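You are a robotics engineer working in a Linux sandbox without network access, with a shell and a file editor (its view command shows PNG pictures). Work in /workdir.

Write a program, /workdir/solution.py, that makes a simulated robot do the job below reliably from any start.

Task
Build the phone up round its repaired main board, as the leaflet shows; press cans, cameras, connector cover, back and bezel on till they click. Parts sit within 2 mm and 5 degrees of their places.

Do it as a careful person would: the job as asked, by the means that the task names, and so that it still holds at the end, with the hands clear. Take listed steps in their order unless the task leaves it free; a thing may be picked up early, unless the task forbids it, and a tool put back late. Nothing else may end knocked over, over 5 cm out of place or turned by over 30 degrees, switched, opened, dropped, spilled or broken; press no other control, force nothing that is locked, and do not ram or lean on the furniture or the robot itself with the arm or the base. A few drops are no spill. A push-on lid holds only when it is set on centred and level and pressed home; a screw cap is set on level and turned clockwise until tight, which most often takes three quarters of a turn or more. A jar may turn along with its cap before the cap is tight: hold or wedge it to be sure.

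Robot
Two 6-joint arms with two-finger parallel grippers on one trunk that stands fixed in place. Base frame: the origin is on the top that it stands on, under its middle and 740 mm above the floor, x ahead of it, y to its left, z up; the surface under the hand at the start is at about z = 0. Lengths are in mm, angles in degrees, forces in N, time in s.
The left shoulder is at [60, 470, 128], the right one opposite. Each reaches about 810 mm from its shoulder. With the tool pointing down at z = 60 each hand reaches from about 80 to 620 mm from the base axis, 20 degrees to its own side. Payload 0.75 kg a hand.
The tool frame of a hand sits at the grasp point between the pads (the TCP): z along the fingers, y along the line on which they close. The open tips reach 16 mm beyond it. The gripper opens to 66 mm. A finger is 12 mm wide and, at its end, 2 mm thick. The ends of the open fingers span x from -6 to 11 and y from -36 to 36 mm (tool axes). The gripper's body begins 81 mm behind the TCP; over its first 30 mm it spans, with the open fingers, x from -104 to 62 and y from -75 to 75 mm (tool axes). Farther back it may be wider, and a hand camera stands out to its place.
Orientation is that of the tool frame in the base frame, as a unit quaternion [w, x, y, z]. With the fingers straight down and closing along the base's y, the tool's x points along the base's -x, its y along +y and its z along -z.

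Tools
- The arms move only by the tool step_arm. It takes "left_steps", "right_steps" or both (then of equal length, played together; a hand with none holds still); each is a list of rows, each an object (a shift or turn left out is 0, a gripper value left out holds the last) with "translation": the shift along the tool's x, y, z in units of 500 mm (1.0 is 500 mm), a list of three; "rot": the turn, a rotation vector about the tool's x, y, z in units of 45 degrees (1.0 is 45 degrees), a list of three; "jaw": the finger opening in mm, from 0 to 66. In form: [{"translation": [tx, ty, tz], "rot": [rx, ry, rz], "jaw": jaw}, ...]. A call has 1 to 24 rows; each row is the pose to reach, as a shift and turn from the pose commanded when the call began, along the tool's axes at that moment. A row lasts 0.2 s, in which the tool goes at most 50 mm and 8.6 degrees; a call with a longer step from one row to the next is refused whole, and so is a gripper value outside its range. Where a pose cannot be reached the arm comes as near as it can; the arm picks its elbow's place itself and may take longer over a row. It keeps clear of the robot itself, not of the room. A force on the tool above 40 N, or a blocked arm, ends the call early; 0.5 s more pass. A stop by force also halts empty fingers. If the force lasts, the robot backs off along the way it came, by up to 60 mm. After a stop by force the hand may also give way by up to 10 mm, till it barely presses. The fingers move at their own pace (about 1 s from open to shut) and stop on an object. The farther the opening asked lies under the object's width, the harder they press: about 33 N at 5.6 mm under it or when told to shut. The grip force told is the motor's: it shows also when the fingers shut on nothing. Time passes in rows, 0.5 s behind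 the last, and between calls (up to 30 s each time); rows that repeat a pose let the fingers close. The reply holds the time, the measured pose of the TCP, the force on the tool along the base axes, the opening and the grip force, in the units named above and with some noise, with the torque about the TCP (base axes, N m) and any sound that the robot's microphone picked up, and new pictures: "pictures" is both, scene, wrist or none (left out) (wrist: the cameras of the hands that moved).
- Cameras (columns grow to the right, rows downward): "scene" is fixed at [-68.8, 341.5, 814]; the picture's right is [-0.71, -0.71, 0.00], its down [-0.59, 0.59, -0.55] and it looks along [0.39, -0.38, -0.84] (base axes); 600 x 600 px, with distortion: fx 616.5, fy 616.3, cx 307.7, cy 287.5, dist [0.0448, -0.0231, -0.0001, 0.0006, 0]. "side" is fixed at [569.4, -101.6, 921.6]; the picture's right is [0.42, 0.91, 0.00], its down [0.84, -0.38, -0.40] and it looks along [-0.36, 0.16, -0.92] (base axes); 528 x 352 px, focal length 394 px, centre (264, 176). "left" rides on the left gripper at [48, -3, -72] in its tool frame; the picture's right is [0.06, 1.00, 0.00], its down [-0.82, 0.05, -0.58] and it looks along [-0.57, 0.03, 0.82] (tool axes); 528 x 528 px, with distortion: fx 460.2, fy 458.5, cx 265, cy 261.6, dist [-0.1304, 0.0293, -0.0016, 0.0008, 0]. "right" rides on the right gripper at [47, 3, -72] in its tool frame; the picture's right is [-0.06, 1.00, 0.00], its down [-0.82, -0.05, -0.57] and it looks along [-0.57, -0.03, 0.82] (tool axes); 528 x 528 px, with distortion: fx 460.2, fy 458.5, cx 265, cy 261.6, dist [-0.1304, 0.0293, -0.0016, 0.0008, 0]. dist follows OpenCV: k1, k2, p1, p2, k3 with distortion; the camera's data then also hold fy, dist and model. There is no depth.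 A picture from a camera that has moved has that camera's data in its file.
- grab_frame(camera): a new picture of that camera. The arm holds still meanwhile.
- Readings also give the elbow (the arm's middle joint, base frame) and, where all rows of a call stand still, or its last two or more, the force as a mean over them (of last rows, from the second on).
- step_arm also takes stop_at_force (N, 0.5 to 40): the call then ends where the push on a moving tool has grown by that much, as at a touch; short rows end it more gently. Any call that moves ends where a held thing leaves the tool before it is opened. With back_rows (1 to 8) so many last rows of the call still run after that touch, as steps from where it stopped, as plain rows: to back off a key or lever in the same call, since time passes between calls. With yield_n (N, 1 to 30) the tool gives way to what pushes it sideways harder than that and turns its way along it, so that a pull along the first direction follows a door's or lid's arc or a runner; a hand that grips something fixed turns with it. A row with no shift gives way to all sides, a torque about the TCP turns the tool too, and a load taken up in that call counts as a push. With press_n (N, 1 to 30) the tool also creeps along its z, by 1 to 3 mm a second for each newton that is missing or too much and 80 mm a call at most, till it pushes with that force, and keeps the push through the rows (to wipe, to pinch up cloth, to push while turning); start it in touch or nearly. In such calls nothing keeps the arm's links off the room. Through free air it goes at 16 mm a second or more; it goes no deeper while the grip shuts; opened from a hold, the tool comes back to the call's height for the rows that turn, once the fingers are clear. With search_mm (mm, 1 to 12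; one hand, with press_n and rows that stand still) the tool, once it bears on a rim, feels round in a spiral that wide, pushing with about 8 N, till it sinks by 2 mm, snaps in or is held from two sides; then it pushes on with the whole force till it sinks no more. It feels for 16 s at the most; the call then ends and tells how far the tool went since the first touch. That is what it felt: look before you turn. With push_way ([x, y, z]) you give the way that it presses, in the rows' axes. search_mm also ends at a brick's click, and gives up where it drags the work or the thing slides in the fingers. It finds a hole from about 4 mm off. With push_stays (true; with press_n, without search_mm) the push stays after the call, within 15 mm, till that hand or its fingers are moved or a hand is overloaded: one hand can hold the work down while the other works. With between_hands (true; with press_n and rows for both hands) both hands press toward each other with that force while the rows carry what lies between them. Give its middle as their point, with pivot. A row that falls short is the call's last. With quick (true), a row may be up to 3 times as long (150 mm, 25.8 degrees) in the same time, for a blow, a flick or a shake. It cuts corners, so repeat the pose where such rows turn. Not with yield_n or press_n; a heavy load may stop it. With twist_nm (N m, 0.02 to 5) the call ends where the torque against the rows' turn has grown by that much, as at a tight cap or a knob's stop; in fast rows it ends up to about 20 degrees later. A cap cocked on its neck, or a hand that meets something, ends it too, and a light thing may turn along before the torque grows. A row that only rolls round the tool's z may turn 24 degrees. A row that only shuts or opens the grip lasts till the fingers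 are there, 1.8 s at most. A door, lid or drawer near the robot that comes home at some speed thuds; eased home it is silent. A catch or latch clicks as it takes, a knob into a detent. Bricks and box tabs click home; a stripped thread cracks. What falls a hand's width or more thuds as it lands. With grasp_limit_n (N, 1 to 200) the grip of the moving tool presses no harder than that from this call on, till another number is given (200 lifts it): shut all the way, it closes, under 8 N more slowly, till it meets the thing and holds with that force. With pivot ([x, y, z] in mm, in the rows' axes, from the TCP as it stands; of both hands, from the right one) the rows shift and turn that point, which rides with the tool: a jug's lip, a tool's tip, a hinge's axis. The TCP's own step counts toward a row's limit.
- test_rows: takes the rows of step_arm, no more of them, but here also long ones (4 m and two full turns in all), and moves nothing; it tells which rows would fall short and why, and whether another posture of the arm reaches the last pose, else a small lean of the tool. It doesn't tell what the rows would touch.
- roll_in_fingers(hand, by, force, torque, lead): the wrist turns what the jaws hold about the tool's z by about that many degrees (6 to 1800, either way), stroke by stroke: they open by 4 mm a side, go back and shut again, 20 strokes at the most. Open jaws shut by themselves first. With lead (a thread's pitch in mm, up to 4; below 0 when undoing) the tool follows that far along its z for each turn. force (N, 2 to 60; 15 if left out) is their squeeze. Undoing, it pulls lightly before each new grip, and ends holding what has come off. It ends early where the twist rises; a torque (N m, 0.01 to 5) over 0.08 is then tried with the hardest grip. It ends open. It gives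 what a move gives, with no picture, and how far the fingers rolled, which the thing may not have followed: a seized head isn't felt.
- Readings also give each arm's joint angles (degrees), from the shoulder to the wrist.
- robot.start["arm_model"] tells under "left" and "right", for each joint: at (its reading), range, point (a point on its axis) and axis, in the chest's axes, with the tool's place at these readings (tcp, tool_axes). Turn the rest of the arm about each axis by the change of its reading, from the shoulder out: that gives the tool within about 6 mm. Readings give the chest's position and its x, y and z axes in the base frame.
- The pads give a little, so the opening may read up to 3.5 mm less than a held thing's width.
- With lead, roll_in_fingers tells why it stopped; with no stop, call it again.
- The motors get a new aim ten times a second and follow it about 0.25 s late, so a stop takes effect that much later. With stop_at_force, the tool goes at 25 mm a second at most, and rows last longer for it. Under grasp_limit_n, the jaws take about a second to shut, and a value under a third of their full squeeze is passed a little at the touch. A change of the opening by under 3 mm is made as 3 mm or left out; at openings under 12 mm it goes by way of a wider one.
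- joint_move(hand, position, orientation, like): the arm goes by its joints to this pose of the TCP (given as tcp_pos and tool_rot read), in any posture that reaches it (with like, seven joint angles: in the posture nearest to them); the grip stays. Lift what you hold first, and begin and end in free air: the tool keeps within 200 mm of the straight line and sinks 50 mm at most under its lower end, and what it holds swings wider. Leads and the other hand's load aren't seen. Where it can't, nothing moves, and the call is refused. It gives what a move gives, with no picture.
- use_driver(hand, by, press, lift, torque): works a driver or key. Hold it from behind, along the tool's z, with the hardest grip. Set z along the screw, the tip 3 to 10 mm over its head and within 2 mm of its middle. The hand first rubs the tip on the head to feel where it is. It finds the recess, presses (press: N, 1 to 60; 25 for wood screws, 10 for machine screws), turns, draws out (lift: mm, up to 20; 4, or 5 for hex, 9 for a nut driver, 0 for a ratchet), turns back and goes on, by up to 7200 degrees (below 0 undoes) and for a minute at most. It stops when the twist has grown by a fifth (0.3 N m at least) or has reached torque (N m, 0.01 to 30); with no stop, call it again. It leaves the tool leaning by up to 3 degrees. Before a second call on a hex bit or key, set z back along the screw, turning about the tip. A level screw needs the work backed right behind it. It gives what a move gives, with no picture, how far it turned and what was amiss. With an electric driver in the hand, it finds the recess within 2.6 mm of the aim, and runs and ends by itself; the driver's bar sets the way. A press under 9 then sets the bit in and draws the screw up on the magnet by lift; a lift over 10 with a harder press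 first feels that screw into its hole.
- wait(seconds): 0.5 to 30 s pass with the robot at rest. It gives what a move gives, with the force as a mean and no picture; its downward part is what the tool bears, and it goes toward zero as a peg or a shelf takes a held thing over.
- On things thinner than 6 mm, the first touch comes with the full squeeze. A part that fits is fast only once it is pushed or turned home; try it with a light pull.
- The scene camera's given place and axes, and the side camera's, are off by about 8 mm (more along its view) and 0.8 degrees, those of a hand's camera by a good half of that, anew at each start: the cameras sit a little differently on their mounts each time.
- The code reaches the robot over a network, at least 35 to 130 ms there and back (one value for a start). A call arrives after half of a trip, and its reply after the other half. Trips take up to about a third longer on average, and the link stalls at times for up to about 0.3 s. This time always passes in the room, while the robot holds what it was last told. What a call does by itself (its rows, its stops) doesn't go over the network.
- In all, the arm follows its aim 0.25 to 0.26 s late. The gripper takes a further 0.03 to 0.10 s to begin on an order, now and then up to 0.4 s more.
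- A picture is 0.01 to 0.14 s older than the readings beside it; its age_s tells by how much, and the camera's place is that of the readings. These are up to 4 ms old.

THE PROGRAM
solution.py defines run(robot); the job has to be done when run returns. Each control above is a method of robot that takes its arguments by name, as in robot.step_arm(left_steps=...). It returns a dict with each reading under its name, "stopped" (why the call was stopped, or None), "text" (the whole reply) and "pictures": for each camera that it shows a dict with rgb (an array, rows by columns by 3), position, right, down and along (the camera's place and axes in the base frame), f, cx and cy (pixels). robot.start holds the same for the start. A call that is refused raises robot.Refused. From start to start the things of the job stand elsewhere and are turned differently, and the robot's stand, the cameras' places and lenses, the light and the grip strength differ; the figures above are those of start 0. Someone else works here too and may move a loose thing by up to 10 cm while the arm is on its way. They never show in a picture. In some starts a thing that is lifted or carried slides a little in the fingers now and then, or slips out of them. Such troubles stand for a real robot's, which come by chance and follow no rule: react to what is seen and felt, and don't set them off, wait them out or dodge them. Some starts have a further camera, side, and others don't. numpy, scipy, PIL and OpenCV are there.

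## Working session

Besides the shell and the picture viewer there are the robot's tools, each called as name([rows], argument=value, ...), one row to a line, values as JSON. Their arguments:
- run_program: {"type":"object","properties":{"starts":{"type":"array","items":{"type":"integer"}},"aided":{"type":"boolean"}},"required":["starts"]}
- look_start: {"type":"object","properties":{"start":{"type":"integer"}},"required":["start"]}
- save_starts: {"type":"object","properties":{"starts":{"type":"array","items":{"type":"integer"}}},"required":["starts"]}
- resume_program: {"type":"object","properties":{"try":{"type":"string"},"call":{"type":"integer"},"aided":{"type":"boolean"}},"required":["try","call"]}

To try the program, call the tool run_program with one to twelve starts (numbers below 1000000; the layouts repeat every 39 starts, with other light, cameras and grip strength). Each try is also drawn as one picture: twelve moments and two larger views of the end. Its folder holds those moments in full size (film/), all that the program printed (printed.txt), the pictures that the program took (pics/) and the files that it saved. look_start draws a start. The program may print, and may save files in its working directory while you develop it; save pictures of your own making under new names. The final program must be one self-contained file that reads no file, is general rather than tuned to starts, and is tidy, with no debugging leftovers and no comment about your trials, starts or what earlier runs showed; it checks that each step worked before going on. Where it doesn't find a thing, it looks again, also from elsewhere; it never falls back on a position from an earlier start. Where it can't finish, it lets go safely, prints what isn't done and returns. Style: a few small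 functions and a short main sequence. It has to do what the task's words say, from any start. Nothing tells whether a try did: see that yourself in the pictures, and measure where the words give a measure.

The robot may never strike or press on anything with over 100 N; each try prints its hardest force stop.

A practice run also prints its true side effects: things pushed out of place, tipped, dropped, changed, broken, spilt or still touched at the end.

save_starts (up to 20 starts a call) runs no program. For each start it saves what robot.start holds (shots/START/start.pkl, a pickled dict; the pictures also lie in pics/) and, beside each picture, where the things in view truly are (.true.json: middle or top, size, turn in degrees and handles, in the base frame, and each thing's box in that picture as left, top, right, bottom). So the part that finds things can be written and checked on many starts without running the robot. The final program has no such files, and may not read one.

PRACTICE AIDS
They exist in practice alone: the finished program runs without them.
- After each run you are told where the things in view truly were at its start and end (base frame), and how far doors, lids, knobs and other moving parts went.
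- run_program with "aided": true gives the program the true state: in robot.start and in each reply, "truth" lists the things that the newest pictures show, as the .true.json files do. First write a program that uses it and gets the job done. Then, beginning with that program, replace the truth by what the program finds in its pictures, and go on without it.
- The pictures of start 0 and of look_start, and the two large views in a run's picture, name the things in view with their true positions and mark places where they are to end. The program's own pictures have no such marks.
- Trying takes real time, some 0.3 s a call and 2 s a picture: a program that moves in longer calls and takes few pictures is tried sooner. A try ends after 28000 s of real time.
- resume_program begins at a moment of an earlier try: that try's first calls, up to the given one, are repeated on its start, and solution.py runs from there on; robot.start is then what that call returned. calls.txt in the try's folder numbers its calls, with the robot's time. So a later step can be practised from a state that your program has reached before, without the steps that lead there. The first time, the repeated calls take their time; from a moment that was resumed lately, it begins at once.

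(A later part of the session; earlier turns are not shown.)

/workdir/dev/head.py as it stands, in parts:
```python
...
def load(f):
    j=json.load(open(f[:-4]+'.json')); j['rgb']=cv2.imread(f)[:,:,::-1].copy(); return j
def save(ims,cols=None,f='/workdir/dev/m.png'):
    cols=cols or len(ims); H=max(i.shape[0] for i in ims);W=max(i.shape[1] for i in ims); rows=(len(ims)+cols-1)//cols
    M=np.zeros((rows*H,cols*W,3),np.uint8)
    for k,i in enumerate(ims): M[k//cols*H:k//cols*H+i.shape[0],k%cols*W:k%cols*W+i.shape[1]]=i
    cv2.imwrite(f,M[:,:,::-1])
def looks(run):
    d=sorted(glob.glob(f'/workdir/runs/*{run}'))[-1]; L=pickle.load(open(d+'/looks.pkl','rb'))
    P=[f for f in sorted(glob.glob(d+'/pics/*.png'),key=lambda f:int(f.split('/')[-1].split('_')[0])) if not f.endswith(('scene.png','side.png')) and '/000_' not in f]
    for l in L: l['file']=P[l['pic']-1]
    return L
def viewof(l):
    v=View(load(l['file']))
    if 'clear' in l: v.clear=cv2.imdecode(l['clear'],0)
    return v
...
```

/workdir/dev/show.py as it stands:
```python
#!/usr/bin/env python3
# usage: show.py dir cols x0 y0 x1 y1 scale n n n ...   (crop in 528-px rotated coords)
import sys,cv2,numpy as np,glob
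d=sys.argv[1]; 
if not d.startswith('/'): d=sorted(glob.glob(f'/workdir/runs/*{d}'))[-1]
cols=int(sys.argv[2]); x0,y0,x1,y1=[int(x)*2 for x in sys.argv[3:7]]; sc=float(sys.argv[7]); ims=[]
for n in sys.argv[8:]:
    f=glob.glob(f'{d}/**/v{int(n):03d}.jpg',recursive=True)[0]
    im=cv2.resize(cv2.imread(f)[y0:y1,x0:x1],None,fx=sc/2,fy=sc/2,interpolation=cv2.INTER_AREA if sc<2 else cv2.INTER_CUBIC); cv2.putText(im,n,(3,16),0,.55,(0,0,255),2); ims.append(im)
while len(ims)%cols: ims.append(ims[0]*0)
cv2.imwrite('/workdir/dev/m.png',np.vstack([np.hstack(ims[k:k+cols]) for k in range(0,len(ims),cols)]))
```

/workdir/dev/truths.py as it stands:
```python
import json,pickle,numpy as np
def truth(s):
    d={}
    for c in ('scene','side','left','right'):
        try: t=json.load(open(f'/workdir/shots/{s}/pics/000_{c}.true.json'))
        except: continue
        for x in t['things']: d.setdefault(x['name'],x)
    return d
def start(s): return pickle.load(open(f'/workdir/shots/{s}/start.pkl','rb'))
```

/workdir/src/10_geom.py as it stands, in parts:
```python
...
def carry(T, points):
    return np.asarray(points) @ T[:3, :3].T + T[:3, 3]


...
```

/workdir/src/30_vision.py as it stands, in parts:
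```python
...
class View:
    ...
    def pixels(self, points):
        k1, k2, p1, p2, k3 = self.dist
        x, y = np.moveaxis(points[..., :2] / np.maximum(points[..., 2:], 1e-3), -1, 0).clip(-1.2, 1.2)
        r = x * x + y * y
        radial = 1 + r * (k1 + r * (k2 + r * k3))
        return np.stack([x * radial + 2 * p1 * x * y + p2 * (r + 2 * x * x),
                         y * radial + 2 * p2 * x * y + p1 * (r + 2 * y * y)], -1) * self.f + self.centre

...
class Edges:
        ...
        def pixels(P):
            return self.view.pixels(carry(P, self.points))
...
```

run_program(starts=[3,7,10,14,19,31])

```text
start 3: the program ran to its end; ended at 1363 s after 884 calls; force stops 0; side effects: none; picture: runs/026_start3/film.png
truly, at the start (base frame, mm): repaired main board middle [154.0, 217.0, 16.0], turned -116.0 degrees; phone earpiece middle [225.0, 89.0, 15.0], turned -116.0 degrees; coin motor middle [119.0, 145.0, 15.0], turned -116.0 degrees; loudspeaker box middle [313.0, 144.0, 16.0], turned -116.0 degrees; small charging board middle [282.0, 81.0, 15.0], turned -116.0 degrees; flat phone battery middle [246.0, -191.0, 15.0], turned -106.0 degrees; charging coil plate middle [322.0, -214.0, 13.0], turned -106.0 degrees; sim card carrier middle [407.0, -226.0, 15.0], turned -106.0 degrees; large shield can middle [217.0, 197.0, 14.0], turned -116.0 degrees; small shield can middle [197.0, 157.0, 14.0], turned -116.0 degrees; connector cover middle [176.0, 114.0, 14.0], turned -116.0 degrees; large camera middle [266.0, 173.0, 15.0], turned -116.0 degrees; small camera middle [246.0, 132.0, 15.0], turned -116.0 degrees; teal phone back middle [267.0, -296.0, 14.0], turned -106.0 degrees; camera bezel middle [392.0, -296.0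, 14.0], turned -106.0 degrees; open phone frame middle [308.0, -50.0, 27.0], turned -90.0 degrees
truly, at the end (base frame, mm): repaired main board middle [349.0, -51.0, 28.0], turned -90.0 degrees; coin motor middle [266.0, -34.0, 27.0], turned -90.0 degrees; loudspeaker box middle [247.0, -33.0, 28.0], turned -90.0 degrees; small charging board middle [247.0, -62.0, 27.0], turned -91.0 degrees; flat phone battery middle [301.0, -51.0, 27.0], turned -90.0 degrees; charging coil plate middle [301.0, -51.0, 30.0], turned -90.0 degrees; sim card carrier middle [265.0, -78.0, 27.0], turned -90.0 degrees; large shield can middle [354.0, -52.0, 27.0], turned -90.0 degrees; teal phone back middle [308.0, -50.0, 32.0], turned -90.0 degrees; camera bezel middle [350.0, -32.0, 34.0], turned -90.0 degrees; wide parts board middle [309.0, -261.0, 7.0], turned -106.0 degrees; black spacer middle [293.0, -527.0, 10.0], turned -90.0 degrees; thumb nut middle [341.0, -527.0, 12.0], turned -90.0 degrees; small heat pad middle [225.0, -553.0, 10.0], turned -90.0 degrees; thumb nut middle [341.0, -572.0, 12.0], turned -90.0 degrees; clamp parts board middle [323.0, -595.0, 7.0], turned -90.0 degrees
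  jolt jig [-0.82 -0.15 -0.02 -0.05 -0.02 -0.17]
  jolt main board [ 0.24 -0.66  0.    0.05 -0.01 -0.12]
  jolt jig [ 0.44  0.32  0.    0.   -0.   -0.  ]
  jolt main board [-0.73 -0.1  -0.01 -0.02 -0.03 -0.  ]
  jolt small can [ 0.42  0.33 -0.17  0.13  4.93 -0.04]
  jolt large camera [-0.08  0.02 -0.38  0.18  3.62  0.22]
  jolt main board [-0.41 -0.19 -0.01  0.02  0.03  0.14]
  regrip connector cover [-0.47  0.26 -0.83  0.35  0.22 -0.22] 19.6
  jolt connector cover [ 0.01 -0.36  0.32  2.89  0.02 -0.25]
  jolt frame [-0.03  1.82  0.06  0.08  0.01  0.02]
  jolt frame [ 0.05 -1.04  0.    0.01 -0.01 -0.06]
BAD placed charging board drop 8.0 [ 0.09 -0.16 -0.18  0.13  0.09 -0.11] False [-0. -0.  0. -0. -0.  0.]
  jolt frame [ 0.12 -0.62 -0.    0.    0.   -0.03]
  jolt right mat [-0.12  3.37 -0.02  0.02 -0.02 -0.11]
  jolt SIM carrier [-0.69 -1.87 -0.03 -0.02 -0.14 -5.56]
  regrip SIM carrier [ 2.7  -1.49 -0.56 -1.36  2.13  0.44] 14.6
  jolt SIM carrier [ 0.08  0.03  0.92  0.13  3.64 -0.05]
  jolt jig [-0.95 -0.81  0.01  0.01 -0.    0.27]
  jolt SIM carrier [ 0.1  -0.04  0.6   0.12 -0.87  0.29]
  jolt SIM carrier [ -1.74  -0.19   4.03  -2.63 -11.81  -0.38]
  jolt frame [ 1.34  0.4  -0.02  0.03 -0.01 -0.59]
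  jolt jig [ 0.37  2.09  0.14  0.13  0.19 -0.06]
  jolt frame [-0.49  0.72 -0.03  0.01  0.    0.72]
  jolt frame [-0.16  0.35  0.06  0.11 -0.    0.37]

start 7: the program ran to its end; ended at 1404 s after 864 calls; force stops 1, the hardest at 40 N; side effects: none; picture: runs/026_start7/film.png
truly, at the start (base frame, mm): repaired main board middle [219.0, 160.0, 16.0], turned -95.0 degrees; phone earpiece middle [331.0, 68.0, 15.0], turned -95.0 degrees; loudspeaker box middle [393.0, 151.0, 16.0], turned -95.0 degrees; small charging board middle [388.0, 81.0, 15.0], turned -95.0 degrees; flat phone battery middle [216.0, -193.0, 15.0], turned -102.0 degrees; charging coil plate middle [295.0, -209.0, 13.0], turned -102.0 degrees; sim card carrier middle [380.0, -215.0, 15.0], turned -102.0 degrees; large shield can middle [284.0, 165.0, 14.0], turned -95.0 degrees; small shield can middle [281.0, 120.0, 14.0], turned -95.0 degrees; connector cover middle [277.0, 72.0, 14.0], turned -95.0 degrees; large camera middle [339.0, 160.0, 15.0], turned -95.0 degrees; small camera middle [335.0, 115.0, 15.0], turned -95.0 degrees; teal phone back middle [246.0, -296.0, 14.0], turned -102.0 degrees; camera bezel middle [370.0, -287.0, 14.0], turned -102.0 degrees; open phone frame middle [358.0, -50.0, 27.0], turned -90.0 degrees; small parts board middle [300.0, 118.0, 7.0], turned -95.0 degrees
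truly, at the end (base frame, mm): repaired main board middle [398.0, -50.0, 28.0], turned -90.0 degrees; coin motor middle [315.0, -33.0, 27.0], turned -90.0 degrees; loudspeaker box middle [296.0, -33.0, 28.0], turned -91.0 degrees; small charging board middle [297.0, -62.0, 27.0], turned -89.0 degrees; flat phone battery middle [351.0, -50.0, 27.0], turned -90.0 degrees; charging coil plate middle [351.0, -50.0, 30.0], turned -90.0 degrees; sim card carrier middle [315.0, -69.0, 27.0], turned -90.0 degrees; large shield can middle [403.0, -51.0, 27.0], turned -91.0 degrees; teal phone back middle [358.0, -50.0, 32.0], turned -90.0 degrees; camera bezel middle [399.0, -31.0, 34.0], turned -90.0 degrees; wide parts board middle [284.0, -258.0, 7.0], turned -102.0 degrees; black spacer middle [343.0, -527.0, 10.0], turned -90.0 degrees; small heat pad middle [275.0, -553.0, 10.0], turned -90.0 degrees; thumb nut middle [391.0, -527.0, 12.0], turned -90.0 degrees; black spacer middle [343.0, -572.0, 10.0], turned -90.0 degrees; thumb nut middle [391.0, -572.0, 12.0], turned -90.0 degrees
  regrip large can [ 0.43  1.22 -0.75  0.44  0.25  0.16] 21.8
  jolt jig [-0.44 -0.01 -0.02 -0.05 -0.01 -0.2 ]
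  jolt main board [-0.46  0.44  0.02 -0.   -0.01 -0.15]
  jolt frame [-0.23  0.39  0.04  0.12  0.01  0.08]
  jolt main board [ 0.07 -0.27  0.02 -0.02 -0.05 -0.31]
  jolt frame [ 0.41  0.5   0.01  0.02 -0.09  0.52]
  jolt left mat [ 0.58 -0.12 -0.01 -0.    0.03 -0.01]
  jolt main board [-0.41 -0.33  0.02  0.    0.03 -0.41]
  jolt connector cover [ 0.17  0.05  0.15 -0.03  0.25 -0.08]
  press stopped in row 4 (left hand): the force on the tool passed its limit at 40 N (the readings are from after the stop)
  jolt jig [ 1.03 -0.45 -0.02  0.01  0.01 -0.01]
  jolt SIM carrier [ 1.23  0.39 -0.01 -0.    0.02 -0.6 ]

start 10: the program ran to its end; ended at 1448 s after 911 calls; force stops 1, the hardest at 40 N; side effects: none; picture: runs/026_start10/film.png
truly, at the start (base frame, mm): repaired main board middle [238.0, 176.0, 16.0], turned -78.0 degrees; phone earpiece middle [373.0, 120.0, 15.0], turned -78.0 degrees; coin motor middle [255.0, 98.0, 15.0], turned -78.0 degrees; loudspeaker box middle [408.0, 217.0, 16.0], turned -78.0 degrees; small charging board middle [423.0, 149.0, 15.0], turned -78.0 degrees; flat phone battery middle [246.0, -150.0, 15.0], turned -82.0 degrees; charging coil plate middle [325.0, -139.0, 13.0], turned -82.0 degrees; sim card carrier middle [408.0, -116.0, 15.0], turned -82.0 degrees; large shield can middle [300.0, 199.0, 14.0], turned -78.0 degrees; small shield can middle [309.0, 155.0, 14.0], turned -78.0 degrees; connector cover middle [319.0, 108.0, 14.0], turned -78.0 degrees; large camera middle [353.0, 211.0, 15.0], turned -78.0 degrees; small camera middle [363.0, 167.0, 15.0], turned -78.0 degrees; teal phone back middle [308.0, -238.0, 14.0], turned -82.0 degrees; camera bezel middle [422.0, -187.0, 14.0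], turned -82.0 degrees; open phone frame middle [358.0, 0.0, 27.0], turned -90.0 degrees
truly, at the end (base frame, mm): repaired main board middle [399.0, 1.0, 28.0], turned -90.0 degrees; coin motor middle [316.0, 17.0, 27.0], turned -89.0 degrees; loudspeaker box middle [297.0, 17.0, 28.0], turned -90.0 degrees; small charging board middle [297.0, -13.0, 27.0], turned -90.0 degrees; flat phone battery middle [352.0, 0.0, 27.0], turned -90.0 degrees; charging coil plate middle [352.0, 1.0, 30.0], turned -90.0 degrees; sim card carrier middle [316.0, -19.0, 27.0], turned -90.0 degrees; large shield can middle [404.0, 0.0, 27.0], turned -90.0 degrees; small shield can middle [395.0, -19.0, 27.0], turned -90.0 degrees; connector cover middle [385.0, 0.0, 27.0], turned -90.0 degrees; large camera middle [408.0, 20.0, 28.0], turned -90.0 degrees; teal phone back middle [358.0, 0.0, 32.0], turned -90.0 degrees; camera bezel middle [400.0, 19.0, 34.0], turned -91.0 degrees; open phone frame middle [358.0, 0.0, 27.0], turned -90.0 degrees; small parts board middle [328.0, 159.0, 7.0], turned -78.0 degrees; phone leaflet middle [601.0, -18.0, 133.0], turned -94.0 degrees
  jolt main board [-0.31  0.27 -0.05  0.04 -0.02 -0.39]
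  jolt large can [-0.32  0.1   0.22  0.94 -2.53  0.1 ]
  jolt frame [ 0.33  0.12 -0.01 -0.02 -0.05 -0.03]
  jolt main board [-0.18 -0.43 -0.04  0.   -0.01  0.24]
  jolt small can [-1.02  0.04 -0.63 -0.33 -0.12  0.27]
  jolt frame [ 0.41 -1.17  0.02 -0.03 -0.02  0.05]
  jolt main board [ 0.03  1.2   0.03 -0.02 -0.04 -0.01]
  jolt main board [-0.65 -0.04  0.01 -0.02  0.07  0.03]
  jolt frame [-0.27 -0.75  0.12 -0.06  0.04 -0.02]
  jolt main board [ 0.29  0.86 -0.    0.01 -0.    0.18]
  jolt main board [-0.73 -0.07  0.02  0.    0.07  0.2 ]
BAD placed charging board drop 7.7 [ 0.06 -0.06 -0.25  0.3   0.14 -0.02] False [ 0.  0.  0.  0.  0. -0.]
  jolt right mat [ 0.22  4.41  0.    0.04 -0.01 -0.1 ]
  regrip coil plate [-0.58 -0.59  0.97 -0.45  0.37 -0.17] 51.1
  jolt right mat [-0.21 -4.03 -0.05  0.03  0.1  -0.11]
  jolt SIM carrier [-0.1   4.08 -0.03 -0.01 -0.08  0.31]
  jolt jig [ 0.09  0.1  -0.    0.01  0.   -0.47]
  jolt jig [ 0.16  0.14 -0.    0.03  0.01  0.14]
  jolt jig [ 0.17 -0.04 -0.    0.03  0.01 -0.44]
  jolt frame [-0.78  0.07  0.06 -0.04 -0.08 -0.58]
  jolt SIM carrier [ -2.03  -0.13   3.86  -2.86 -10.72  -0.54]
BAD sim 4.7 False True [  3.24   0.33   3.46  -2.5  -11.66  -1.  ] [-6.6, -21.4, 0.9]
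TROUBLE SIM carrier t=1247 stopped in row 2 (right hand): the force on the tool passed its limit at 40 N (the readings are from after the stop) [327.05 -41.23  22.96]
  jolt frame [ 0.45  0.33 -0.05 -0.04  0.01  0.46]
  jolt back [ 0.02  0.06  0.28  0.07  0.48 -0.08]
Traceback (most recent call last):
  File "solution.py", line 1092, in go
    try: run(robot)
         ~~~^^^^^^^
  File "solution.py", line 1121, in run
    A.go(above(world.at(A.tips),40)); A.swing(PARKED[side])
    ~~~~^^^^^^^^^^^^^^^^^^^^^^^^^^^^
  File "solution.py", line 635, in go
    before, q = q, self.must_reach(shifted(here, way * k / count))
                   ~~~~~~~~~~~~~~~^^^^^^^^^^^^^^^^^^^^^^^^^^^^^^^^
  File "solution.py", line 621, in must_reach
    raise Trouble(f"the {self.side} hand cannot reach there")
<run_path>.Trouble: the right hand cannot reach there

start 14: the program ran to its end; ended at 1287 s after 816 calls; force stops 0; side effects: none; picture: runs/026_start14/film.png
truly, at the start (base frame, mm): repaired main board middle [287.0, 202.0, 16.0], turned -91.0 degrees; phone earpiece middle [405.0, 116.0, 15.0], turned -91.0 degrees; coin motor middle [285.0, 122.0, 15.0], turned -91.0 degrees; loudspeaker box middle [462.0, 202.0, 16.0], turned -91.0 degrees; small charging board middle [460.0, 132.0, 15.0], turned -91.0 degrees; flat phone battery middle [230.0, -252.0, 15.0], turned -63.0 degrees; charging coil plate middle [302.0, -216.0, 13.0], turned -63.0 degrees; sim card carrier middle [372.0, -167.0, 15.0], turned -63.0 degrees; large shield can middle [352.0, 210.0, 14.0], turned -91.0 degrees; small shield can middle [351.0, 165.0, 14.0], turned -91.0 degrees; connector cover middle [350.0, 117.0, 14.0], turned -91.0 degrees; large camera middle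 [407.0, 209.0, 15.0], turned -91.0 degrees; small camera middle [406.0, 164.0, 15.0], turned -91.0 degrees; teal phone back middle [317.0, -314.0, 14.0], turned -63.0 degrees; camera bezel middle [409.0, -230.0, 14.0], turned -63.0 degrees; open phone frame middle [358.0, -50.0, 27.0], turned -90.0 degrees
truly, at the end (base frame, mm): repaired main board middle [399.0, -50.0, 28.0], turned -90.0 degrees; phone earpiece middle [405.0, 116.0, 15.0], turned -91.0 degrees; coin motor middle [316.0, -33.0, 27.0], turned -89.0 degrees; loudspeaker box middle [297.0, -33.0, 28.0], turned -90.0 degrees; small charging board middle [296.0, -62.0, 27.0], turned -90.0 degrees; flat phone battery middle [351.0, -50.0, 27.0], turned -90.0 degrees; charging coil plate middle [311.0, -151.0, 4.0], turned -70.0 degrees; sim card carrier middle [315.0, -69.0, 27.0], turned -90.0 degrees; large shield can middle [404.0, -51.0, 27.0], turned -91.0 degrees; small shield can middle [395.0, -70.0, 27.0], turned -90.0 degrees; teal phone back middle [358.0, -50.0, 32.0], turned -90.0 degrees; camera bezel middle [399.0, -31.0, 34.0], turned -90.0 degrees; wide parts board middle [324.0, -261.0, 7.0], turned -63.0 degrees; black spacer middle [343.0, -527.0, 10.0], turned -90.0 degrees; small heat pad middle [275.0, -553.0, 10.0], turned -90.0 degrees; thumb nut middle [391.0, -527.0, 12.0], turned -90.0 degrees
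  jolt main board [-0.21 -0.   -0.04 -0.23  3.72  0.02]
  jolt frame [-0.88  1.45  0.25  0.19  0.01 -0.  ]
  jolt main board [ 0.41 -1.21 -0.12 -0.01 -0.13  0.15]
  jolt main board [-0.21 -0.56 -0.07 -0.12 -0.07 -0.77]
  jolt small can [-1.16  0.05 -0.97 -0.48 -1.45  0.18]
  jolt frame [-0.13 -1.04 -0.07 -0.07 -0.01 -0.07]
  jolt main board [-0.16  0.75  0.03 -0.01 -0.02 -0.04]
  regrip small camera [1.84 0.06 1.   0.07 0.15 0.07] 9.0
  jolt main board [-0.38 -0.33 -0.    0.    0.01 -0.18]
  jolt main board [-0.    0.36 -0.02  0.02  0.03 -0.02]
  jolt connector cover [-0.08  0.1   0.42  2.08 -2.2   0.64]
  jolt jig [-0.25 -0.01 -0.29 -0.12  0.   -0.05]
TROUBLE earpiece t=654 the earpiece is out of reach [301.68 -43.21  55.39]
  jolt left mat [-0.18  0.45  0.    0.03 -0.03 -0.05]
  jolt left mat [ 0.12 -0.44 -0.04 -0.07  0.05  0.08]
  jolt frame [-0.51 -0.1  -0.03  0.04 -0.   -0.18]
TROUBLE coil plate t=893 stopped in row 12 (right hand): the held thing left the tool [354.13 -70.34  57.54]
  jolt SIM carrier [ 0.12  0.1   0.62  0.04  2.02 -0.58]
  jolt frame [-0.59  0.    0.    0.   -0.    0.05]
  jolt frame [-0.41 -0.28  0.02  0.02  0.   -0.53]

start 19: the program ran to its end; ended at 1442 s after 971 calls; force stops 3, the hardest at 40 N; side effects: none; picture: runs/026_start19/film.png
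truly, at the start (base frame, mm): repaired main board middle [228.0, 138.0, 16.0], turned -93.0 degrees; phone earpiece middle [343.0, 48.0, 15.0], turned -93.0 degrees; coin motor middle [224.0, 58.0, 15.0], turned -93.0 degrees; loudspeaker box middle [403.0, 133.0, 16.0], turned -93.0 degrees; small charging board middle [399.0, 63.0, 15.0], turned -93.0 degrees; flat phone battery middle [191.0, -194.0, 15.0], turned -88.0 degrees; charging coil plate middle [271.0, -192.0, 13.0], turned -88.0 degrees; sim card carrier middle [355.0, -177.0, 15.0], turned -88.0 degrees; large shield can middle [294.0, 144.0, 14.0], turned -93.0 degrees; small shield can middle [291.0, 99.0, 14.0], turned -93.0 degrees; connector cover middle [289.0, 51.0, 14.0], turned -93.0 degrees; large camera middle [348.0, 141.0, 15.0], turned -93.0 degrees; small camera middle [346.0, 96.0, 15.0], turned -93.0 degrees; teal phone back middle [244.0, -288.0, 14.0], turned -88.0 degrees; camera bezel middle [363.0, -249.0, 14.0], turned -88.0 degrees; small parts board middle [311.0, 98.0, 7.0], turned -93.0 degrees
truly, at the end (base frame, mm): repaired main board middle [399.0, -51.0, 28.0], turned -90.0 degrees; phone earpiece middle [424.0, -51.0, 27.0], turned -90.0 degrees; coin motor middle [316.0, -33.0, 27.0], turned -89.0 degrees; loudspeaker box middle [405.0, 133.0, 16.0], turned -93.0 degrees; small charging board middle [297.0, -62.0, 27.0], turned -90.0 degrees; flat phone battery middle [352.0, -50.0, 27.0], turned -90.0 degrees; charging coil plate middle [352.0, -51.0, 30.0], turned -90.0 degrees; sim card carrier middle [315.0, -69.0, 27.0], turned -90.0 degrees; large shield can middle [404.0, -52.0, 27.0], turned -90.0 degrees; small shield can middle [395.0, -71.0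, 27.0], turned -89.0 degrees; connector cover middle [386.0, -52.0, 29.0], turned -106.0 degrees; large camera middle [408.0, -32.0, 30.0], turned -85.0 degrees; small camera middle [391.0, -32.0, 28.0], turned -91.0 degrees; teal phone back middle [358.0, -50.0, 33.0], turned -91.0 degrees; camera bezel middle [400.0, -32.0, 35.0], turned -90.0 degrees; wide parts board middle [273.0, -240.0, 7.0], turned -88.0 degrees
e on the tool passed its limit at 40 N (the readings are from after the stop)
  jolt large camera [ 3.12  2.41  0.4   0.03 -0.03  3.02]
BAD pressed large camera 22 True [ 3.38  2.38  0.39 -0.01  0.86  3.14]
  jolt frame [ 0.07 -0.92  0.22 -0.03 -0.01  0.15]
  jolt main board [-0.52  0.5   0.    0.   -0.    1.22]
  jolt main board [-1.96  0.46 -0.    0.01 -0.   -0.44]
  jolt main board [ 2.33 -0.17 -0.02  0.02  0.05 -0.99]
  jolt connector cover [  0.14   0.42   0.31  -0.04   1.08 -14.24]
BAD placed connector cover drop 1.2 [ 0.1   0.4   0.18  0.91 -0.41  0.46] True [  0.14   0.44   0.29  -0.02   1.05 -14.23]
  press stopped in row 4 (left hand): the force on the tool passed its limit at 40 N (the readings are from after the stop)
BAD pressed connector cover 18 True [ -0.12   0.17   0.23   0.01   1.05 -14.74]
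  jolt left mat [ 0.4   0.07  0.11 -0.03 -0.03 -0.05]
BAD placed charging board drop 7.2 [ 0.06  0.09 -0.09  0.14  0.11 -0.08] False [ 0.  0.  0.  0. -0.  0.]
TROUBLE loudspeaker t=891 stopped in row 6 (left hand): the held thing left the tool [403.93 134.69  18.47]
  jolt battery [ 0.29 -0.05  0.11  0.03  0.65  0.04]
  jolt jig [ 0.11  0.45  0.12  0.13 -0.05 -0.16]
  jolt right mat [ 0.21  4.21 -0.03  0.05 -0.01  0.  ]
  jolt coil plate [ 0.01 -4.08  0.07  0.05  0.07 -0.09]
  jolt right mat [ 0.38 -0.5  -0.04  0.09  0.04  0.11]
  jolt SIM carrier [-0.1   0.48 -0.05 -0.02 -0.06 -0.05]
  jolt right mat [-1.5   0.05 -0.01  0.03  0.03 -0.33]
  jolt frame [-0.32  1.01  0.04 -0.02  0.02 -0.12]
  jolt jig [ 1.13  0.35  0.01 -0.01  0.02 -0.29]
  jolt frame [-0.26 -0.57  0.05  0.05  0.   -1.07]
  jolt SIM carrier [-0.06  0.29  0.68  0.04  2.62 -1.12]
  jolt jig [-1.26 -0.45  0.02  0.02 -0.01  0.33]
  jolt frame [ 1.    0.36  0.02 -0.02 -0.08  0.24]
  jolt SIM carrier [ 0.19 -0.05 -0.42 -0.17 -4.05  0.35]
  jolt SIM carrier [ -1.56   0.33   4.22  -0.14 -11.58   0.09]
  jolt frame [-3.99 -0.09  0.05 -0.07  0.03 -0.79]
  jolt SIM carrier [-0.09 -0.89  0.47 -0.64 -1.01  0.66]
  jolt frame [ 4.25  0.12 -0.02 -0.04 -0.08  0.94]
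  jolt SIM carrier [-8.11 -0.38  0.94 -0.24 -1.21  0.4 ]
  jolt back [ 0.32 -0.89  1.   -0.19  0.24  0.1 ]
  jolt jig [ 0.22  0.7   0.13 -0.03  0.22 -0.03]
  press stopped in row 3 (right hand): the force on the tool passed its limit at 40 N (the readings are from after the stop)
BAD pressed back 30 True [ 0.17 -0.28  0.39  0.76  0.54  0.1 ]
  jolt back [-0.37 -0.29  0.14  0.   -0.02 -0.21]
  jolt frame [-0.11  0.91 -0.03 -0.03  0.02 -0.44]

start 31: the program ran to its end; ended at 1309 s after 834 calls; force stops 0; side effects: none; picture: runs/026_start31/film.png
truly, at the start (base frame, mm): repaired main board middle [180.0, 137.0, 16.0], turned -69.0 degrees; phone earpiece middle [322.0, 102.0, 15.0], turned -69.0 degrees; coin motor middle [209.0, 62.0, 15.0], turned -69.0 degrees; loudspeaker box middle [342.0, 204.0, 16.0], turned -69.0 degrees; small charging board middle [367.0, 139.0, 15.0], turned -69.0 degrees; flat phone battery middle [225.0, -228.0, 15.0], turned -78.0 degrees; charging coil plate middle [303.0, -211.0, 13.0], turned -78.0 degrees; sim card carrier middle [383.0, -181.0, 15.0], turned -78.0 degrees; large shield can middle [237.0, 169.0, 14.0], turned -69.0 degrees; small shield can middle [253.0, 127.0, 14.0], turned -69.0 degrees; connector cover middle [270.0, 83.0, 14.0], turned -69.0 degrees; large camera middle [288.0, 189.0, 15.0], turned -69.0 degrees; small camera middle [305.0, 147.0, 15.0], turned -69.0 degrees; teal phone back middle [294.0, -310.0, 14.0], turned -78.0 degrees; camera bezel middle [404.0, -250.0, 14.0], turned -78.0 degrees; open phone frame middle [308.0, -50.0, 27.0], turned -90.0 degrees
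truly, at the end (base frame, mm): repaired main board middle [349.0, -50.0, 28.0], turned -90.0 degrees; coin motor middle [266.0, -32.0, 27.0], turned -90.0 degrees; loudspeaker box middle [247.0, -32.0, 28.0], turned -90.0 degrees; small charging board middle [247.0, -61.0, 27.0], turned -90.0 degrees; flat phone battery middle [302.0, -50.0, 27.0], turned -90.0 degrees; charging coil plate middle [297.0, -165.0, 5.0], turned -86.0 degrees; sim card carrier middle [266.0, -69.0, 27.0], turned -90.0 degrees; large shield can middle [354.0, -51.0, 27.0], turned -91.0 degrees; small shield can middle [345.0, -70.0, 27.0], turned -90.0 degrees; connector cover middle [335.0, -51.0, 27.0], turned -91.0 degrees; large camera middle [358.0, -31.0, 28.0], turned -91.0 degrees; small camera middle [317.0, 84.0, 7.0], turned -77.0 degrees; teal phone back middle [308.0, -50.0, 32.0], turned -90.0 degrees; camera bezel middle [350.0, -31.0, 34.0], turned -89.0 degrees; wide parts board middle [314.0, -260.0, 7.0], turned -78.0 degrees; black spacer middle [293.0, -527.0, 10.0], turned -90.0 degrees
  jolt main board [-0.09  0.02 -0.25 -0.37  2.05 -0.07]
  jolt jig [-0.67 -0.17 -0.02  0.01 -0.01  0.07]
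  jolt frame [ 0.56  0.22  0.02 -0.01 -0.1   0.04]
  jolt large can [-0.69  0.14  0.56 -0.68 -1.5  -0.43]
  jolt main board [ 0.37 -0.07  0.01 -0.08 -0.06 -0.46]
  jolt large can [-0.64 -0.03  0.98  0.72  2.47  0.5 ]
  jolt main board [-0.17 -0.97 -0.   -0.01 -0.05  0.22]
  jolt small can [-2.45 -0.46 -0.01  0.   -0.01  0.22]
  jolt small can [ 0.36 -0.19  0.53  0.11  1.62 -0.49]
  jolt frame [-0.18 -0.96 -0.04 -0.   -0.01 -0.05]
  jolt main board [-0.03  1.03  0.06 -0.07 -0.1   0.29]
  jolt frame [ 0.4  -0.03  0.02  0.02 -0.01 -0.07]
  jolt main board [ 0.19  0.38  0.03 -0.    0.06 -0.52]
  jolt main board [-0.9  -0.86  0.    0.02  0.   -0.02]
TROUBLE small camera t=416 stopped in row 10 (left hand): the held thing left the tool [320.59  47.53  55.6 ]
  jolt main board [-0.21 -0.76 -0.   -0.    0.   -0.61]
  jolt jig [ 0.45 -0.05  0.02 -0.04  0.06  0.11]
  jolt frame [-0.55 -0.13 -0.    0.    0.03 -0.09]
  jolt frame [ 0.31  0.81  0.01  0.04  0.02 -0.08]
  jolt frame [-0.3  -0.32 -0.02  0.04  0.02  0.11]
  jolt right mat [ 0.94  4.83 -0.02  0.02  0.   -0.17]
TROUBLE coil plate t=869 stopped in row 8 (right hand): the held thing left the tool [ 292.9  -138.29   54.04]
  jolt right mat [-1.71 -4.8  -0.17 -0.05  0.06 -0.03]
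  jolt SIM carrier [ 1.51 -3.77  0.01  0.   -0.03  2.24]
  regrip SIM carrier [ 2.93  2.5   3.08 -1.15  1.1  -0.03] 14.6
  jolt SIM carrier [-0.04 -0.12  1.65 -0.17  8.41  0.47]
  jolt SIM carrier [ 0.55 -0.16 -0.28  0.35 -2.21  0.73]
  jolt jig [-0.49 -0.28  0.02  0.02 -0.01  0.27]
  jolt SIM carrier [-2.59  0.15  3.87 -1.12 -9.16 -0.21]
```

```bash
cd /workdir; sed -n '/kept large camera/,/kept small camera/p' runs/026_start19/full.txt | grep -v -e ' jig ' -e ' mat ' -e ' frame  ' | cut -c1-150; grep -h 'ok held' runs/026_start{19,14,31}/full.txt | cut -c1-90
```

```text
== kept large camera at t= 307.8
  v038 large camera     n 118 share 0.92 [ 0.01 -0.08  0.03  0.   -0.04  0.27] sd [1.66 1.66 0.16 2.92] 0.2s g0
  v039 large camera     n 118 share 0.95 [ 0.01 -0.01  0.04  0.01 -0.02 -0.06] sd [0.13 0.1  0.14 0.77] 0.0s g0
  settle True 5s [-0.87  1.38 -8.65  0.43  0.42 -0.  ] -> [-0.19  0.37 -0.17  0.43  0.41  0.02]
  v040 large camera     n 120 share 0.94 [-0.03 -0.01  0.01  0.   -0.   -0.05] sd [0.12 0.09 0.15 0.53] 0.0s g0
  settle True 0s [-0.07  0.33 -0.08  0.43  0.4  -0.03] -> [-0.07  0.33 -0.08  0.43  0.4  -0.03]
  v041 large camera     n  81 share 0.94 [ 0.12  0.18  0.   -0.01 -0.    0.11] sd [0.61 0.61 0.15 1.56] 0.1s g0
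  v042 large camera     n  81 share 0.85 [ 0.01  0.    0.03  0.01 -0.11 -0.04] sd [0.16 0.12 0.17 0.93] 0.0s g0
  ok held large camera 11.8 [ 0.5  -0.11  2.6 ] tilt 12
  v043 main board       n 697 share 0.80 [ 0.32 -0.1   0.    0.03  0.07  0.14] sd [0.29 0.23 0.25 0.35] 0.1s g0
  v043 main board       n 697 share 0.82 [ 0.42 -0.09 -0.01  0.01 -0.04  0.24] sd [2.52 2.51 0.27 5.01] 0.6s g0
  v043 large camera     n  64 share 0.69 [-0.01  0.    0.01  0.   -0.11 -0.01] sd [0.13 0.07 0.16 0.73] 0.0s g0
  v043 large camera     n  93 share 0.76 [-0.57  0.    0.35 -0.17  4.05 -0.  ] sd [1.51 1.5  1.51 3.09] 0.2s g1
  v044 main board       n 319 share 0.71 [-0.02 -0.02 -0.04  0.02  0.    0.02] sd [0.15 0.09 0.19 0.2 ] 0.1s g1
  v044 main board       n 319 share 0.74 [-0.19 -0.02 -0.01  0.03 -0.05  0.05] sd [2.5  2.5  0.21 5.  ] 0.7s g2
  v044 large camera     n  66 share 0.69 [-0.01  0.    0.01  0.01 -0.12 -0.  ] sd [0.13 0.06 0.16 0.73] 0.0s g0
  v044 large camera     n  66 share 0.73 [ 0.01  0.    0.07  0.07 -1.66 -0.09] sd [1.51 1.5  1.51 3.09] 0.2s g0
  settle True 7s [-0.52 -0.56 -8.99  0.24  0.28  0.08] -> [-0.37 -0.26 -0.59  0.16  0.17  0.03]
  v045 main board       n 165 share 0.59 [ 0.    0.08 -0.04  0.01 -0.03  0.  ] sd [0.14 0.08 0.17 0.15] 0.1s g2
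  v045 main board       n 165 share 0.64 [-0.22  0.13  0.05  0.06 -0.07 -0.11] sd [2.5  2.5  0.19 5.  ] 0.6s g1
  v045 large camera     n  66 share 0.63 [-0.    0.    0.01  0.   -0.11 -0.01] sd [0.13 0.05 0.15 0.71] 0.0s g0
  v045 large camera     n  66 share 0.66 [-0.08  0.    0.16  0.08 -1.36 -0.02] sd [1.51 1.5  1.51 3.08] 0.2s g0
  settle True 9s [-0.04 -0.56 -1.65  0.1   0.15  0.04] -> [0.   0.22 0.05 0.25 0.15 0.04]
  v046 main board       n 138 share 0.50 [-0.05 -0.09  0.15  0.05  0.01  0.02] sd [0.15 0.11 0.18 0.15] 0.1s g1
  v046 main board       n 138 share 0.63 [-0.01  0.17  0.09  0.1  -0.2   0.9 ] sd [2.5  2.5  0.21 5.  ] 0.6s g2
  v046 large camera     n  48 share 0.88 [-0.    0.    0.01  0.01 -0.11 -0.01] sd [0.13 0.05 0.15 0.71] 0.0s g0
  settle True 10s [-0.08 -0.39  0.19  0.47  0.09  0.04] -> [0.07 0.06 0.06 0.62 0.25 0.03]
  v047 main board       n 701 share 0.65 [ 0.16  0.35 -0.01 -0.   -0.02  0.1 ] sd [0.25 0.22 0.16 0.26] 0.1s g1
  v047 main board       n 701 share 0.74 [ 0.24  0.51  0.01 -0.01 -0.01  0.59] sd [2.51 2.51 0.19 5.01] 0.7s g1
  v047 large camera     n 102 share 0.57 [ 0.25 -0.04  0.06 -0.05  0.88  0.09] sd [0.72 0.7  0.72 2.01] 0.1s g2
  v047 large camera     n 102 share 0.59 [ 0.4  -0.02  0.24  0.23 -0.33 -3.65] sd [2.6  2.6  0.73 5.39] 0.4s g2
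  ok placed large camera drop 1.2 [0.07 0.06 0.06 0.62 0.25 0.03] True [ 0.24 -0.04  0.05 -0.05  0.87  0.09]
  settle True 8s [-0.7   0.62 -4.77 -0.18  0.19  0.14] -> [ 0.27 -0.12 -0.06 -0.    0.04  0.26]
  v push 3 [-1.12  1.89 -1.72] [-13.9, 19.0, -3.9]
  v push 6 [-1.43  1.87 -2.4 ] [-1.9, 2.9, 4.9]
  v push 10 [-1.35  2.05 -3.59] [3.0, -3.4, 10.6]
  v push 14 [-1.48  2.12 -4.09] [-7.0, 6.8, 10.2]
  v push 18 [-1.46  2.24 -4.39] [7.7, -10.7, 18.3]
  !! t=398.6 stopped in row 4 (left hand): the force on the tool passed its limit at 40 N (the readings []
  press stopped in row 4 (left hand): the force on the tool passed its limit at 40 N (the readings are from after the stop)
  v048 main board       n 710 share 0.69 [-0.32 -1.33  0.05 -0.01  0.01  0.33] sd [0.35 0.32 0.18 0.55] 0.2s g0
  v048 main board       n 710 share 0.72 [-0.4  -1.44  0.03 -0.01 -0.02  0.19] sd [2.52 2.52 0.2  5.03] 0.6s g0
  v048 large camera     n 118 share 0.36 [-1.02 -0.39 -0.83 -0.16  0.24  0.09] sd [0.5  0.34 0.9  1.48] 0.1s g0
  v048 large camera     n 102 share 0.56 [ 3.12  2.41  0.4   0.03 -0.03  3.02] sd [2.55 2.52 0.91 5.21] 0.4s g2
  jolt large camera [ 3.12  2.41  0.4   0.03 -0.03  3.02]
BAD pressed large camera 22 True [ 3.38  2.38  0.39 -0.01  0.86  3.14]
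== kept small camera at t= 408.4
  ok held main board 37.7 [ 0.07 -0.12  0.2 ] tilt 16
  ok held large can 21.7 [ 1.55 -0.04  2.43] tilt 16
  ok held small can 13.7 [2.6  0.14 2.22] tilt 20
  ok held large camera 11.8 [ 0.5  -0.11  2.6 ] tilt 12
  ok held small camera 9.1 [-0.23 -0.05  1.79] tilt 8
  ok held connector cover 19.7 [-0.06  2.28  2.02] tilt 20
  ok held coin motor 8.7 [-0.39 -0.03  1.79] tilt 0
  ok held earpiece 12.7 [0.08 1.33 3.88] tilt 32
  ok held charging board 18.1 [ 0.14 -0.11  0.02] tilt 4
  ok held battery 51.4 [ 0.41 -0.04  2.13] tilt 0
  ok held coil plate 51.2 [-0.25 -0.07 -0.87] tilt 0
  ok held SIM carrier 14.6 [15.43  0.06 -2.71] tilt 20
  ok held back 59.8 [-0.09  1.02 -1.9 ] tilt 0
  ok held bezel 16.4 [-0.08  0.25  0.04] tilt 1
  ok held main board 37.8 [ 1.23 -0.07  1.18] tilt 20
  ok held large can 21.6 [ 1.75 -0.08  2.14] tilt 20
  ok held small can 13.7 [ 2.07 -0.06  3.8 ] tilt 24
  ok held large camera 11.8 [ 0.38 -0.03  2.7 ] tilt 16
  ok held small camera 9.0 [-0.04  0.05  2.37] tilt 12
  ok held connector cover 19.6 [0.01 2.8  2.7 ] tilt 28
  ok held coin motor 8.7 [0.38 0.02 1.49] tilt 1
  ok held charging board 17.9 [ 0.54 -0.09 -0.38] tilt 8
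  ok held loudspeaker 17.9 [ 0.4  -0.    2.62] tilt 0
  ok held battery 51.5 [-0.44  0.07  2.05] tilt 0
  ok held coil plate 51.2 [-0.63  0.04 -0.82] tilt 0
  ok held SIM carrier 14.6 [15.04 -0.13 -1.79] tilt 19
  ok held back 59.9 [-0.05 -0.13 -0.78] tilt 0
  ok held bezel 16.5 [-0.01 -0.09  0.29] tilt 1
  ok held main board 37.6 [ 1.09 -0.08  0.31] tilt 12
  ok held large can 21.6 [1.03 0.02 1.77] tilt 12
  ok held small can 13.6 [ 4.27 -0.3   1.56] tilt 16
  ok held large camera 11.9 [-0.17 -0.06  2.14] tilt 8
  ok held small camera 9.2 [-0.47 -0.06  2.25] tilt 4
  ok held connector cover 19.6 [-0.38  1.05  1.59] tilt 12
  ok held coin motor 9.0 [-0.33 -0.03  1.84] tilt 0
  ok held earpiece 12.6 [ 0.04 -0.36  3.81] tilt 23
  ok held charging board 18.0 [ 0.01 -0.03 -0.94] tilt 0
  ok held loudspeaker 18.0 [-0.03 -0.04  2.43] tilt 1
  ok held battery 51.5 [-0.3   0.06  2.15] tilt 0
  ok held coil plate 51.2 [ 0.21 -0.01 -1.  ] tilt 0
  ok held SIM carrier 14.6 [14.41 -0.05 -2.27] tilt 20
  ok held back 59.8 [-0.06  0.41 -0.7 ] tilt 0
  ok held bezel 16.3 [-0.   -0.01  0.52] tilt 1
```

```bash
cd /workdir; python3 dev/show.py 026_start19 4 190 190 350 350 1.6 41 42 43 44 45 46 47 48
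```

```text
(no output)
```

View /workdir/dev/m.png

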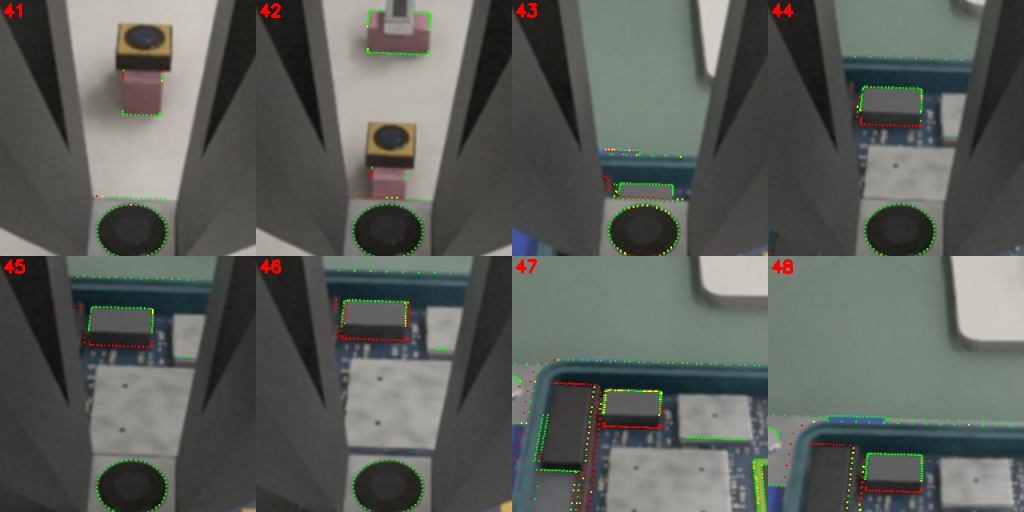

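```bash
cd /workdir; python3 - <<'E'
exec(open('dev/head.py').read())
L=looks('026_start19'); ims=[]
for no in 43,46,47,48:
    l=[x for x in L if x['no']==no][-1]; V=viewof(l); c=V.pixels(carry(l['scene']['large camera'],(0,0,2))).astype(int)
    raw=load(l['file'])['rgb']; ov=cv2.imread(f'runs/026_start19/v{no:03d}.jpg')[::-1,::-1,::-1]
    a=cv2.resize((255*(raw[c[1]-60:c[1]+50,c[0]-55:c[0]+55]/255.)**.6).astype(np.uint8),None,fx=2.3,fy=2.3,interpolation=cv2.INTER_CUBIC)[::-1,::-1]
    b=cv2.resize(ov[2*c[1]-120:2*c[1]+100,2*c[0]-110:2*c[0]+110],a.shape[1::-1])[::-1,::-1]
    ims+=[a,b]
save(ims[::2]+ims[1::2],4)
E
```

```text
(no output)
```

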